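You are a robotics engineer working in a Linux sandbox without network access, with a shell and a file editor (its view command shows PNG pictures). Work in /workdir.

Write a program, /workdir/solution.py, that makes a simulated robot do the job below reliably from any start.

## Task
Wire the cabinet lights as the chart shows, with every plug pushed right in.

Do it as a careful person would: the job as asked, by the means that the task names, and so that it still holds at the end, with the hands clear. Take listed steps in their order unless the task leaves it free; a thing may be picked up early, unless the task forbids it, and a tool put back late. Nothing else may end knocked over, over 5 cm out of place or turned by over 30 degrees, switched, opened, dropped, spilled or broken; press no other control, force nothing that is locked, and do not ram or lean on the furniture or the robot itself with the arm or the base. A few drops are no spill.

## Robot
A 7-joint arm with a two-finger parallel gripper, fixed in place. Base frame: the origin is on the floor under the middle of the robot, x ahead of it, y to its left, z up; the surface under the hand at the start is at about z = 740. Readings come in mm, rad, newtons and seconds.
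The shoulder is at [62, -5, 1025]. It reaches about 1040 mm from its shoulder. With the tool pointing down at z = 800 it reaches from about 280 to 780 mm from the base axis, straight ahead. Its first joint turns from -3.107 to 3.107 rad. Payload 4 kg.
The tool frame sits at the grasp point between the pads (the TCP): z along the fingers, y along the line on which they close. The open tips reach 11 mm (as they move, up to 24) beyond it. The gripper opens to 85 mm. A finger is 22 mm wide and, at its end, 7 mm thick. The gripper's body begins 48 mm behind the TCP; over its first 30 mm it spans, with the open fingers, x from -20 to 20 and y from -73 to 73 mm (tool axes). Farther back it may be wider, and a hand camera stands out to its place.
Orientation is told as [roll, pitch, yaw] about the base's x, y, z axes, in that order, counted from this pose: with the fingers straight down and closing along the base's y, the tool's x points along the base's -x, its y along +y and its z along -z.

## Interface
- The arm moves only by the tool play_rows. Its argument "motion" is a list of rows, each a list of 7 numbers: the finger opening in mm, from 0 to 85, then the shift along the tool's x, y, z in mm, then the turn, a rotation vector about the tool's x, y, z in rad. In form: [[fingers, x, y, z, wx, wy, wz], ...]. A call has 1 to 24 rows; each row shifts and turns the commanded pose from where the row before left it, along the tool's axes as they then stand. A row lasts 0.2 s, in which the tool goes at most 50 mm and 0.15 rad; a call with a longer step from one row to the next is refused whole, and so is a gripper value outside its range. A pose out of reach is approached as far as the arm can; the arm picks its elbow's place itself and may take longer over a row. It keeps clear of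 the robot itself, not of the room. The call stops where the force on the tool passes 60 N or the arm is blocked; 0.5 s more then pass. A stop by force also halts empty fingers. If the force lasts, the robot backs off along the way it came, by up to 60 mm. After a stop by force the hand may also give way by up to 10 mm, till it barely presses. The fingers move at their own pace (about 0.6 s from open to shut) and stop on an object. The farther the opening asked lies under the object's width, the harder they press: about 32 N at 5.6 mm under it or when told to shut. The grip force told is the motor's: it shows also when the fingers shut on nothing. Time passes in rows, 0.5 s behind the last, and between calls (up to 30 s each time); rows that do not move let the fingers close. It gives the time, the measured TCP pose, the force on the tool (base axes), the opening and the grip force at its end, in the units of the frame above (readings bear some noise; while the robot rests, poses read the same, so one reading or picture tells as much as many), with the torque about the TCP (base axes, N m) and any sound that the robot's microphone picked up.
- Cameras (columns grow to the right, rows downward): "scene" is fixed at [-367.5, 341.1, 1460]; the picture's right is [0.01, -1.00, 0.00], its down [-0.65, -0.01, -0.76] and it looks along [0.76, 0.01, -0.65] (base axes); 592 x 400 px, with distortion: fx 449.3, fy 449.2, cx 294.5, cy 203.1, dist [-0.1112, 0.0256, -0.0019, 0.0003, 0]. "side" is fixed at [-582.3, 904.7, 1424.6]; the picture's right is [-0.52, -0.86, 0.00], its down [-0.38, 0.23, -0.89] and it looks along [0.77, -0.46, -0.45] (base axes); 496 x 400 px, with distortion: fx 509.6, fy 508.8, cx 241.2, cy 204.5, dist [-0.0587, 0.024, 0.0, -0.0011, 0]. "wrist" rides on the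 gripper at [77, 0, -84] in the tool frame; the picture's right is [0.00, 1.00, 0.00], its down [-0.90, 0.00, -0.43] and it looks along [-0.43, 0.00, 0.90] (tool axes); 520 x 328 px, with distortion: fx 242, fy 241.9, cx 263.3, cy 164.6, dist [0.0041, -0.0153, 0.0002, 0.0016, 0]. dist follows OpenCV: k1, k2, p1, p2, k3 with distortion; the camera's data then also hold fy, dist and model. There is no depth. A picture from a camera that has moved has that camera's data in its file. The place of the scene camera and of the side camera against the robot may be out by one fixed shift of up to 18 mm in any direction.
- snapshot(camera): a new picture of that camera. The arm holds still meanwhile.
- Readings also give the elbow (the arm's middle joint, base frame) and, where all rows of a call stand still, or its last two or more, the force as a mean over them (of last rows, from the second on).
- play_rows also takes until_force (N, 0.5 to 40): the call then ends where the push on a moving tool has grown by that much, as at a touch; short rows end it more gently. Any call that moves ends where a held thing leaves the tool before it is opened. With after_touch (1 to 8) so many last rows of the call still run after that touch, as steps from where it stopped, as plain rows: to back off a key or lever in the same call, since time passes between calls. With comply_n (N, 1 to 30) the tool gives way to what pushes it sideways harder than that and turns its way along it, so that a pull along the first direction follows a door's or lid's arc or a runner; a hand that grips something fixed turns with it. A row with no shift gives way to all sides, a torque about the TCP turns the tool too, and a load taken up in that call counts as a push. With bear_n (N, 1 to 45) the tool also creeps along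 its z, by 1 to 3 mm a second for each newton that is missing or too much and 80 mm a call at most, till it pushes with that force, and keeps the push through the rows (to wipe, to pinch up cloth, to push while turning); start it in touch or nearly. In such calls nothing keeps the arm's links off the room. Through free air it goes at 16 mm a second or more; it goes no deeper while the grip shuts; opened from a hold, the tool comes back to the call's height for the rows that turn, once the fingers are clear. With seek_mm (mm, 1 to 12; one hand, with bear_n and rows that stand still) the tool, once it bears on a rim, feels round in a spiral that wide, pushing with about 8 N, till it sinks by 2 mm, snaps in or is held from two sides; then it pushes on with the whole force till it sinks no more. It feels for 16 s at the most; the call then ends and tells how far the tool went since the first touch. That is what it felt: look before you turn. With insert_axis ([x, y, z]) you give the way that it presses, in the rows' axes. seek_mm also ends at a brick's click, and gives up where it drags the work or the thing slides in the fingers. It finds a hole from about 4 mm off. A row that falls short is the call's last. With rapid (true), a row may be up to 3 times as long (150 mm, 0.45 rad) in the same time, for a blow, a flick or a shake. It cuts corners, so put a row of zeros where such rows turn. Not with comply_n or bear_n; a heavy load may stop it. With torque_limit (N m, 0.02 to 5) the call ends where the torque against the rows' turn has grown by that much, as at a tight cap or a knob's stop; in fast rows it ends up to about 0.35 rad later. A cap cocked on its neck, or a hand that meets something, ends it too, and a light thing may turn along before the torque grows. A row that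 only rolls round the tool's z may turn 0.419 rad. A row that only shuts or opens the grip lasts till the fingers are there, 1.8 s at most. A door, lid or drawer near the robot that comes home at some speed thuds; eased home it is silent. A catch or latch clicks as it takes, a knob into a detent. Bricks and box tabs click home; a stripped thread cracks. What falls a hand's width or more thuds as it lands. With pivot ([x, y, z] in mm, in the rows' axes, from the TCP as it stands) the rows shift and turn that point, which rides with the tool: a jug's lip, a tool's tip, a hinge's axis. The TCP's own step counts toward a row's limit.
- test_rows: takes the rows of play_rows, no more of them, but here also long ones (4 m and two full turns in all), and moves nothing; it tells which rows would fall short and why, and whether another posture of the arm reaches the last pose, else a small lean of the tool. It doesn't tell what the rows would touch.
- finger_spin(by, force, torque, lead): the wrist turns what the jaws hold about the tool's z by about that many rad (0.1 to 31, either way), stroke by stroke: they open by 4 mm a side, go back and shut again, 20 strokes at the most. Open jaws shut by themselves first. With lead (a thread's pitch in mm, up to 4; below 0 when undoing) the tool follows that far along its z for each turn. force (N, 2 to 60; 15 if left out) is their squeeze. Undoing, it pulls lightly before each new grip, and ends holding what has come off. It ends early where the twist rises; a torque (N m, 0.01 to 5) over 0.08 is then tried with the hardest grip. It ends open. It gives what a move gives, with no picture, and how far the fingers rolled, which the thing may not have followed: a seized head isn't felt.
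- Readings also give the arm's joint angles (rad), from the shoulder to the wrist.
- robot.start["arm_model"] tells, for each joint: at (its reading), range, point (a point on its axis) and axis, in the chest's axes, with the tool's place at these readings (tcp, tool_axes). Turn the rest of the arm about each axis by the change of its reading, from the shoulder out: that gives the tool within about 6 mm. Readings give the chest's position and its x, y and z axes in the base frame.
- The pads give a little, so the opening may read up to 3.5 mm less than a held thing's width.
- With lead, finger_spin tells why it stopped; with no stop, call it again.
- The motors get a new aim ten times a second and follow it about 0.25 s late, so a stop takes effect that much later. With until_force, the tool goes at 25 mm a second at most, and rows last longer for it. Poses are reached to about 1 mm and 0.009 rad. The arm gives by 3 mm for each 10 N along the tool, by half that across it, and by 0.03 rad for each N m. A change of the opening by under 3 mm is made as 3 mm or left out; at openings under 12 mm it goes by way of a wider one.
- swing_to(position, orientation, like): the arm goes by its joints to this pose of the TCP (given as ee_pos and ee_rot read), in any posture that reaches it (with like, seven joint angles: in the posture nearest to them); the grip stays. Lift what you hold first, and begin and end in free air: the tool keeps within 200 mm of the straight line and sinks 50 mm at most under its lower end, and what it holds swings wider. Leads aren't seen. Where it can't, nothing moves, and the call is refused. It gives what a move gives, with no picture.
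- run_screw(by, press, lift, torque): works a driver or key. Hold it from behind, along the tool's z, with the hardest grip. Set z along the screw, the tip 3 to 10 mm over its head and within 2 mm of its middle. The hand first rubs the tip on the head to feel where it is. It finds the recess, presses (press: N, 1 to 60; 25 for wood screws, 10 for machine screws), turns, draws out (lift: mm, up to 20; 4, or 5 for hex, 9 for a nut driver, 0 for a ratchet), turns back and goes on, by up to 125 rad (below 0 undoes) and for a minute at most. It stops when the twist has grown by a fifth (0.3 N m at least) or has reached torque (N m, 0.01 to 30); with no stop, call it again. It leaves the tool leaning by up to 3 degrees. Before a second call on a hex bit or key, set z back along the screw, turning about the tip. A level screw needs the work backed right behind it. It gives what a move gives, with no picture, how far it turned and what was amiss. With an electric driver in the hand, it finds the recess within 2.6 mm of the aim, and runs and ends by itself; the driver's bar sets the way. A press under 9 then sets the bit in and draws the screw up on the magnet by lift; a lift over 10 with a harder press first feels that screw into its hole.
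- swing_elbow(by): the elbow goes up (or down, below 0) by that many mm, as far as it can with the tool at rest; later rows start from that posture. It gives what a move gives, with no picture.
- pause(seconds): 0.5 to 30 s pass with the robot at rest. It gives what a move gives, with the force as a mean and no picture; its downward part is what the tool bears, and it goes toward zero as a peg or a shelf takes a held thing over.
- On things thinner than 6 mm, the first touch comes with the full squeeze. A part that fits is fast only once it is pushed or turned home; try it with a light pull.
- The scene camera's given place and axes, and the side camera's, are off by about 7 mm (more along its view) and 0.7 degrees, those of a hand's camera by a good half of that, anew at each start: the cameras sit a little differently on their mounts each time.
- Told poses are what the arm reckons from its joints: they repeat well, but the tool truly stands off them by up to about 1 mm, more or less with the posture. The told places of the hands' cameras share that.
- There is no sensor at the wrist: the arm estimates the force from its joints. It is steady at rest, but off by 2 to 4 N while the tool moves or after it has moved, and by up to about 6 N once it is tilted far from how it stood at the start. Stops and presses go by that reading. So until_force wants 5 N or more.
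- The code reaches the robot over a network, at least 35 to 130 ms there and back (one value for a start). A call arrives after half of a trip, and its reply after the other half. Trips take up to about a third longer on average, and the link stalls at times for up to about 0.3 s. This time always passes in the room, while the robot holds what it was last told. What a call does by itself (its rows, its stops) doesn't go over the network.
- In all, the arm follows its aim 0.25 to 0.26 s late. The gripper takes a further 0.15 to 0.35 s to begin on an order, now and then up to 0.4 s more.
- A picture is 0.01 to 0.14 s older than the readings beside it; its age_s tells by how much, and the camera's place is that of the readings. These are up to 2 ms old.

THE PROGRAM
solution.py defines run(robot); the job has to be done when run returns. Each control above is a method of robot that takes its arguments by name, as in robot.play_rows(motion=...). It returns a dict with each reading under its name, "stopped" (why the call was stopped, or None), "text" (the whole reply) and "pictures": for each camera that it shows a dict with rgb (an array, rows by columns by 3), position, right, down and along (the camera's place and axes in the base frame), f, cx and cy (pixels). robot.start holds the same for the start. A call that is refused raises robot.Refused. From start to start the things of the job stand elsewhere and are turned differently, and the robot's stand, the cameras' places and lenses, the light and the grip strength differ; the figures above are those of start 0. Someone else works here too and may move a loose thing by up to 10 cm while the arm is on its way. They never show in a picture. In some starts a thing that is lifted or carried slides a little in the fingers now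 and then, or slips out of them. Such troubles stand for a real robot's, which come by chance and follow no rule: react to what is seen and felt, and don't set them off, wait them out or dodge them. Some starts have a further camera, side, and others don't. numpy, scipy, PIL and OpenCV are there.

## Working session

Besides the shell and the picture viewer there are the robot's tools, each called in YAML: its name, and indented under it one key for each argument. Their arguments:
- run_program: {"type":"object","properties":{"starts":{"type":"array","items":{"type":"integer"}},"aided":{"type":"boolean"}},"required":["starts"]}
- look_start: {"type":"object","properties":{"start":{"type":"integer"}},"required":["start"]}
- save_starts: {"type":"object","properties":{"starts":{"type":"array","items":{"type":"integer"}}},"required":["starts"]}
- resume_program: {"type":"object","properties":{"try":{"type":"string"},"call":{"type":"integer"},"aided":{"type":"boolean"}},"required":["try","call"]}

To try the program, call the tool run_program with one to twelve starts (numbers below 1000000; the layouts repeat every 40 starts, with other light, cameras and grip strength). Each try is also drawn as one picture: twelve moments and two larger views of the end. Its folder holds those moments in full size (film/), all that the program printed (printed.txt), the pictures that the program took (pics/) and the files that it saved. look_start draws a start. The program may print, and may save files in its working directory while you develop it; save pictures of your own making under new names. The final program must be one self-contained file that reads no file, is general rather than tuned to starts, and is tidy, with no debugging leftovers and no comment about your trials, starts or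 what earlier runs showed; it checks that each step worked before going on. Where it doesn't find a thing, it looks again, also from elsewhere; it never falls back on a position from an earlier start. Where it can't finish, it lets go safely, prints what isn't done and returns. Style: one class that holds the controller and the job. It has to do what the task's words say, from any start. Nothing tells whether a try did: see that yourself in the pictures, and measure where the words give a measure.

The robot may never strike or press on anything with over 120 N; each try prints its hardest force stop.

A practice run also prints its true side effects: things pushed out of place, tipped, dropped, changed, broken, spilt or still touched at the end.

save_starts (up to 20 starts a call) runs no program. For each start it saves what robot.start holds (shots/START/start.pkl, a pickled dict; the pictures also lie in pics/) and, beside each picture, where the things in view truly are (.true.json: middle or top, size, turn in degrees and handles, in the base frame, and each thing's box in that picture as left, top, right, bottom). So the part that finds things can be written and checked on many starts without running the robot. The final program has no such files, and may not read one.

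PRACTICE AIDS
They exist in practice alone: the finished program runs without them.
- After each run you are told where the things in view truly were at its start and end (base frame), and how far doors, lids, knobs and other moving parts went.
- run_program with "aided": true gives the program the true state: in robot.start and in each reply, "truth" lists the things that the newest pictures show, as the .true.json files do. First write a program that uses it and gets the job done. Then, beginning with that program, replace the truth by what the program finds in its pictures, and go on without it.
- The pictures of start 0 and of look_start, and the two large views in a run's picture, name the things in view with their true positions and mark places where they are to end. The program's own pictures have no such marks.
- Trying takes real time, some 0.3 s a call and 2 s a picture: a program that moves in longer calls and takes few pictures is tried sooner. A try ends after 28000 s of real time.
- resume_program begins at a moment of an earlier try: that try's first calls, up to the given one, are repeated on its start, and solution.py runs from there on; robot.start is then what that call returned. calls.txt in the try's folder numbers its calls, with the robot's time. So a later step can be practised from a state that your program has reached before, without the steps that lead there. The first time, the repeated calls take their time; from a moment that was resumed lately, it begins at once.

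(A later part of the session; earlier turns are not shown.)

View /workdir/tmp/e036.png

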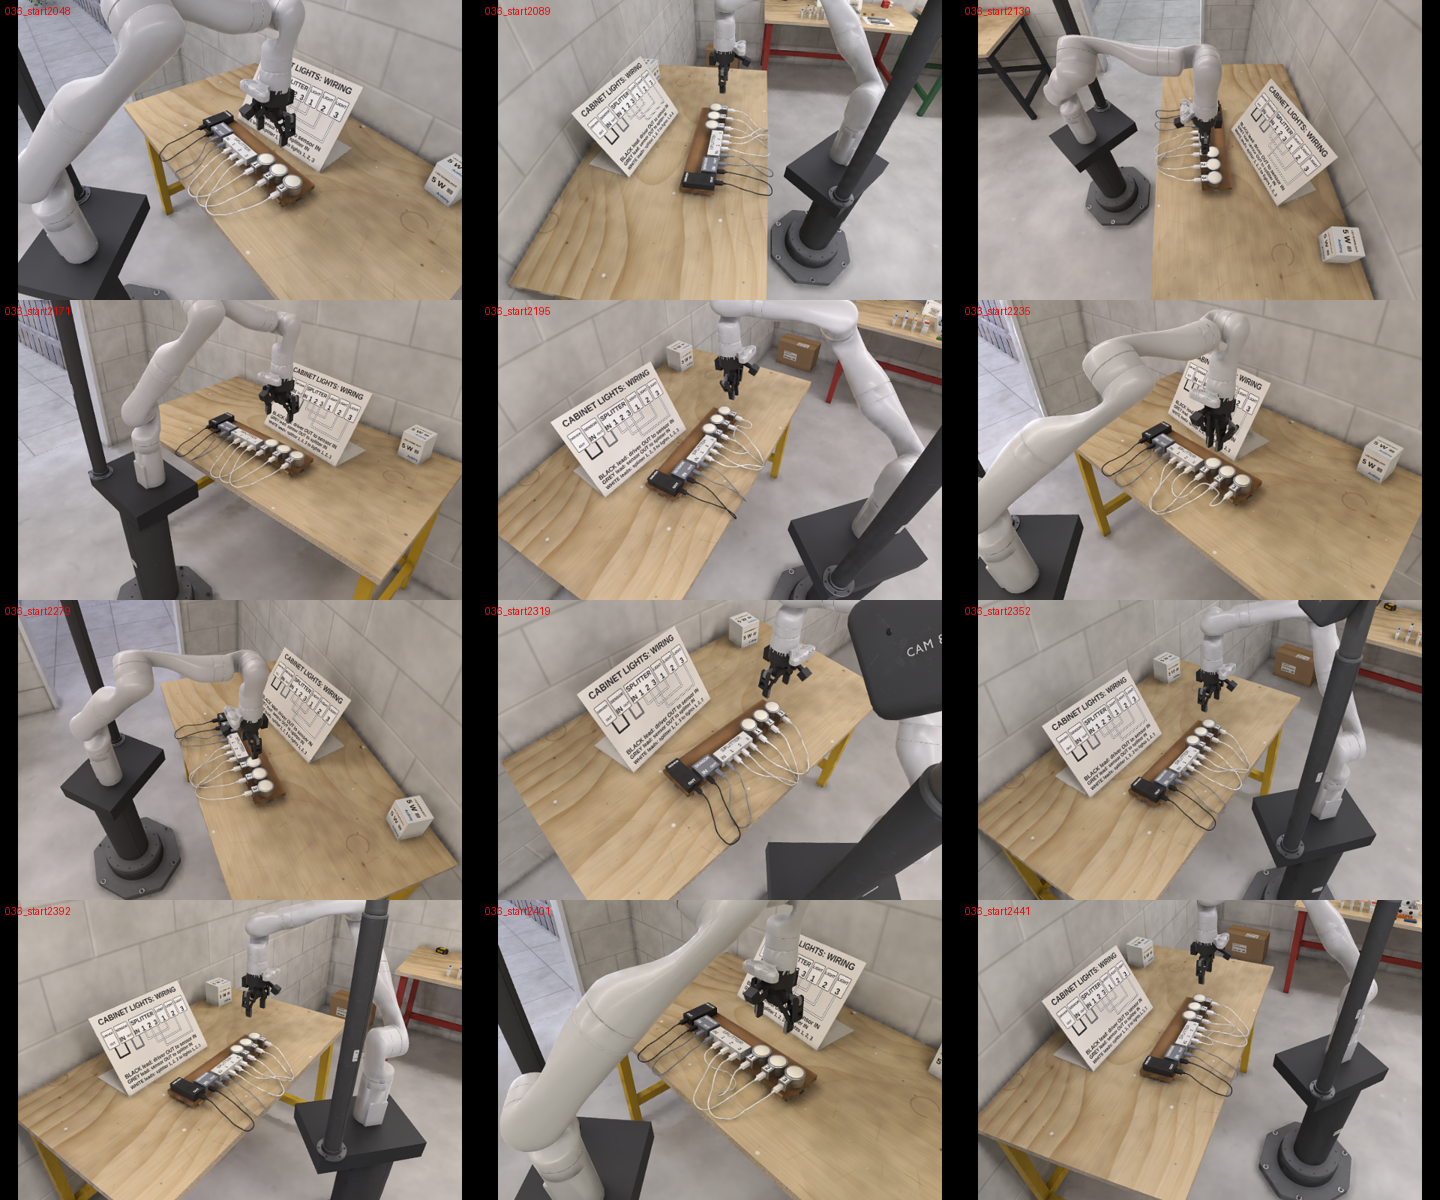

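View /workdir/runs/036_start2235/film.png

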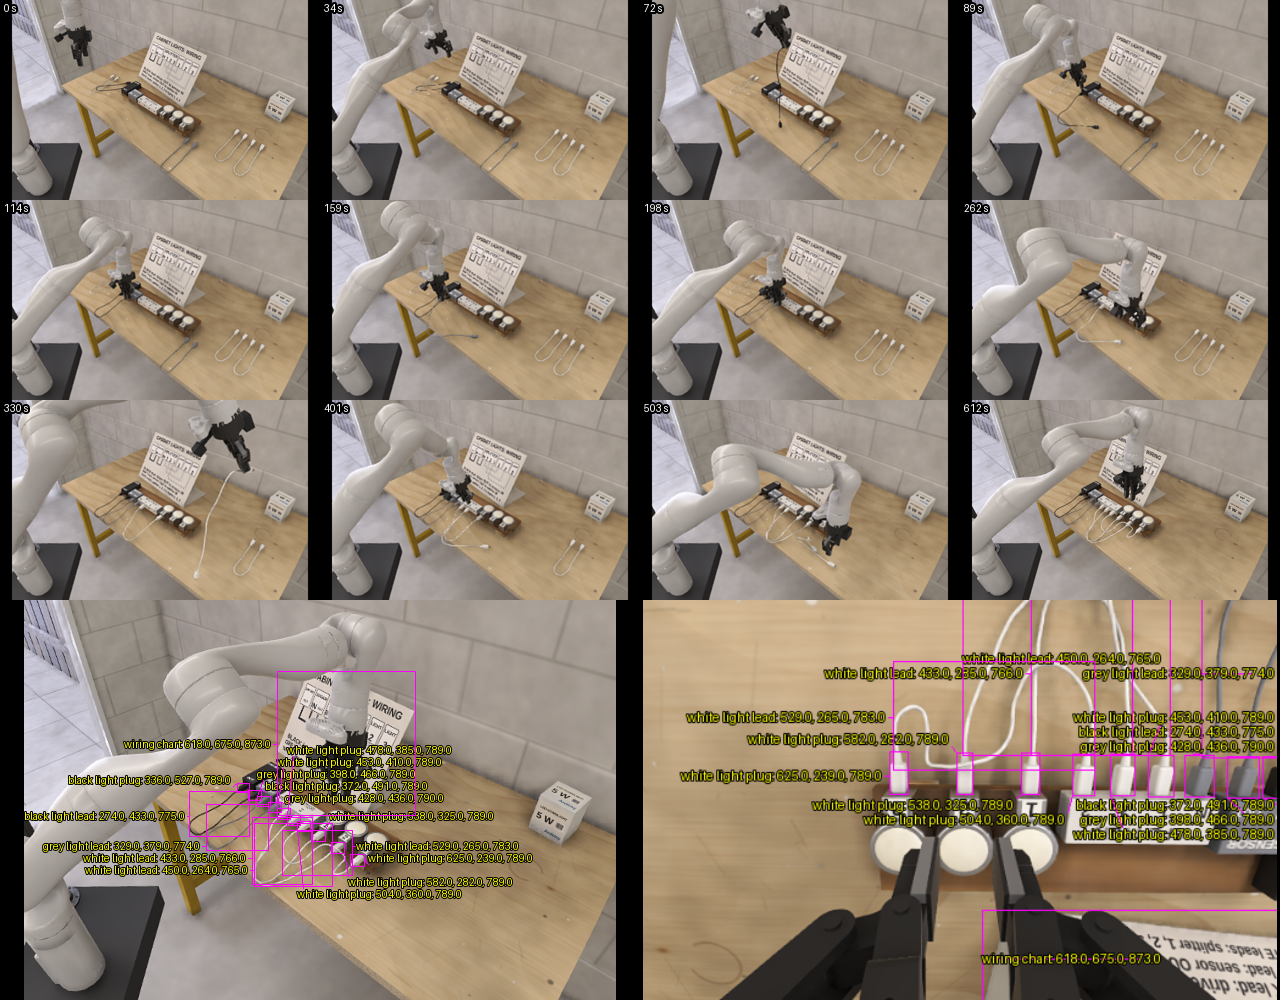

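```bash
cd /workdir && ls runs/036_start2171/pics | grep png | tail -5; tail -32 runs/036_start2171/calls.txt | cut -c1-150; cat t_res.py; cat mk.sh; ls runs/032_start202; cat runs/032_start202/printed.txt | head -20; tail -30 runs/032_start202/solution.py
```

```text
239_wrist.png
246_wrist.png
255_wrist.png
257_wrist.png
259_wrist.png
193 432.1 s snapshot
194 433.7 s play_rows
195 437.6 s play_rows
196 440.1 s play_rows
197 441.3 s play_rows
198 442.5 s play_rows
199 443.3 s play_rows
200 445.3 s play_rows
201 445.4 s snapshot
202 448.6 s play_rows
203 449.6 s play_rows
204 449.7 s snapshot
205 451.7 s play_rows
206 455.1 s play_rows
207 456.5 s play_rows
208 457.7 s play_rows
209 459.8 s play_rows
210 461.1 s play_rows
211 461.2 s snapshot
212 462.8 s play_rows
213 466.9 s play_rows
214 471.0 s play_rows
215 472.4 s play_rows
216 473.6 s play_rows
217 474.4 s play_rows
218 477.0 s play_rows
219 477.1 s snapshot
220 478.6 s play_rows
221 478.7 s snapshot
222 480.4 s play_rows
223 480.5 s snapshot
224 482.0 s play_rows

import pickle, time
np.set_printoptions(suppress=True, linewidth=200, legacy='1.25')
def run(robot):
    J=LightWiring(robot); out=open('log.txt','w'); pics=[]
    def log(*w):
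        print(f"{J.reply['time_s']:.0f}",*w,file=out,flush=True)
        if w[0]=='push' and 'snap' not in str(w[3]) or w[0]=='posture': print(*w[:5])
    J.log=log
    look=J.look
    def look2(camera='wrist'):
        p=look(camera); pics.append(dict(p,plugged=set(J.plugged),t=J.reply['time_s'])); log('pic',len(pics)-1); return p
    J.look=look2
    put=J.put_down
    def put2():
        log('put_down',J.to_board(J.tcp).round(),J.held is not None,J.reply['stopped'],J.reply.get('heard'),J.reply['opening'],J.force.round()); put()
    J.put_down=put2
    note=J.note
    def note2(r):
        x=note(r)
        if r.get('heard') and 'snap' not in str(r['heard']) or r.get('stopped') and 'snap' not in str(r.get('heard')): log('note',r.get('heard'),str(r.get('stopped'))[:60],J.to_board(J.tcp).round(),J.force.round())
        return x
    J.note=note2
    D=pickle.load(open('/workdir/runs/027_start9/survey.pkl','rb'))
    J.origin,J.heading,J.mount_error=D['origin'],D['heading'],D['mount']; J.white=J.splitter_colour([p for p in D['pics'] if 'hand' in p][0])
    J.plugged=set(SOCKETS)-{'splitter 3','light 3'}; J.sockets=('splitter 3','light 3'); J.traces=[J.from_board([226,-38,PLUG_Z])]
    try:
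        for _ in range(6):
            if len(J.plugged)==10: break
            try: J.advance(*CHART[4])
            except J.Mishap as m: log('MISHAP',m); print(m); J.put_down()
            except J.Unfinished as m: print(m); break
        J.inspect()
    finally: pickle.dump(dict(origin=J.origin,heading=J.heading,mount=J.mount_error,pics=pics),open('survey.pkl','wb'))
    print('plugged',len(J.plugged),'pics',len(pics))
#!/bin/bash
cat /workdir/core.py /workdir/$1 > /workdir/solution.py
calls.txt
film
film.png
pics
printed.txt
solution.py
time_s: 414.9
ee_pos: [509.7, 209.1, 806.4]
ee_rot: [0.007, 0.085, 0.787]
ft_force: [0.9, -2.1, 0.3]
moment: [0.17, 0.21, 0.16]
opening: 13.9
gripper_force: 37.9
joint angles: [0.059, 0.888, -0.691, 1.538, -2.515, -1.038, -0.154]
elbow: [383.9, 12.0, 1292.7]
joints allow a turn about the tool's z of: [3.316, -3.665]
chest position: [-0.1, 0.0, 1024.7]
chest axes: [[1.0, 0.0, 0.0], [0.0, 1.0, 0.0], [0.0, 0.0, 1.0]]
stopped in row 9: the force on the tool changed by as much as was asked; the commanded pose now lies on the row's line, as far along as the tool got

    def work(self):
        """Does the whole job, and tells what is left undone."""
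        try:
            self.find_board()
            self.measure_board()
            for _ in range(ROUNDS):
                for line in CHART:
                    self.connect(*line)
                self.inspect()
                if len(self.plugged) == len(SOCKETS):
                    break
        except (self.Unfinished, self.Mishap, self.robot.Refused) as trouble:
            print(f"Stopped: {trouble}")
            self.put_down()
        self.rise(TABLE + 220)
        for colour, first, second in CHART:
            if not {first, second} <= self.plugged:
                print(f"Not done: {colour} lead from {first} to {second}")

    def log(self, *words):
        pass

def run(robot):
    J=LightWiring(robot); J.opening=0
    pass
    if PUSH_AGAIN:
        J.move(J.aim+30*J.way(np.pi/4),step=2.6,until_force=PUSH_AGAIN); print(J.reply['text'][:600])
    J.let_go(); J.move(J.aim+60*UP,opening=85); J.look()
PUSH_AGAIN=28
```

```bash
cd /workdir && python - <<'E'
from PIL import Image
import glob
fs=sorted(glob.glob('runs/036_start2171/pics/*_wrist.png'))[-3:]
ims=[Image.open(f).convert('RGB').crop((60,20,460,220)).resize((1400,700),Image.BICUBIC) for f in fs[1:]]
M=Image.new('RGB',(1400,1400))
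for i,im in enumerate(ims): M.paste(im,(0,700*i))
M.save('tmp/m2171.png'); print(fs)
E
```

```text
['runs/036_start2171/pics/255_wrist.png', 'runs/036_start2171/pics/257_wrist.png', 'runs/036_start2171/pics/259_wrist.png']
```

View /workdir/tmp/m2171.png

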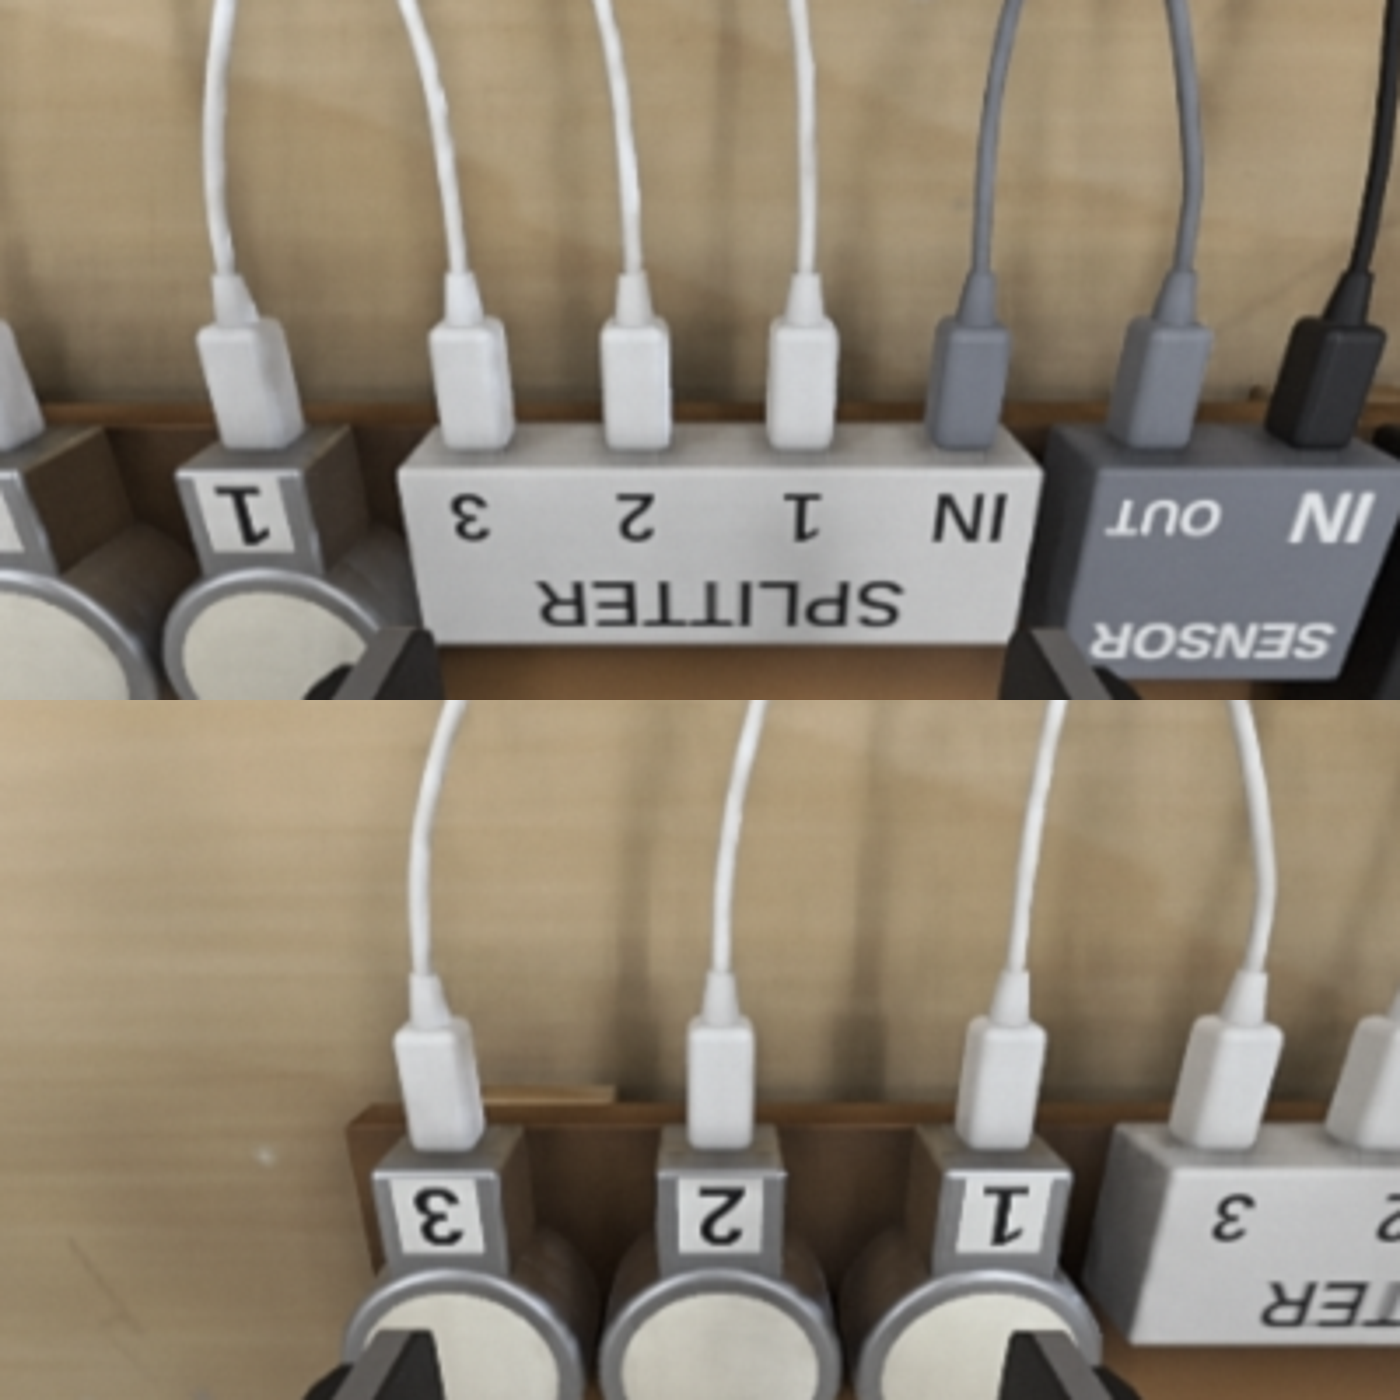

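View /workdir/tmp/e034.png

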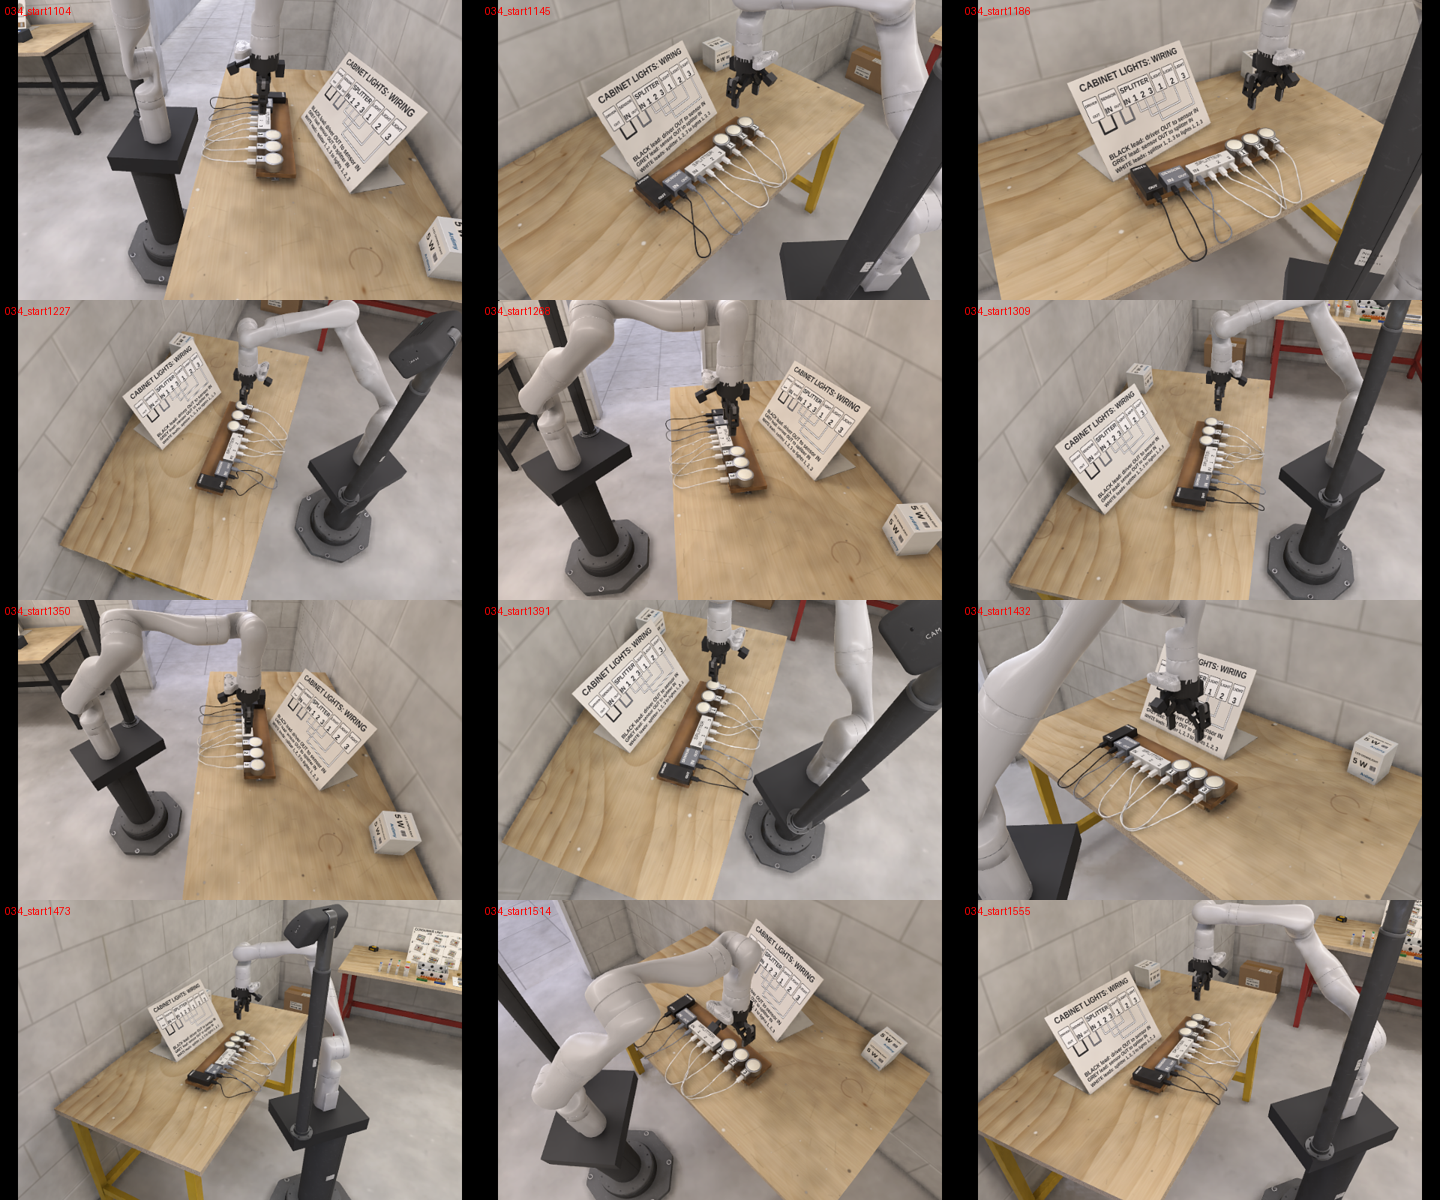

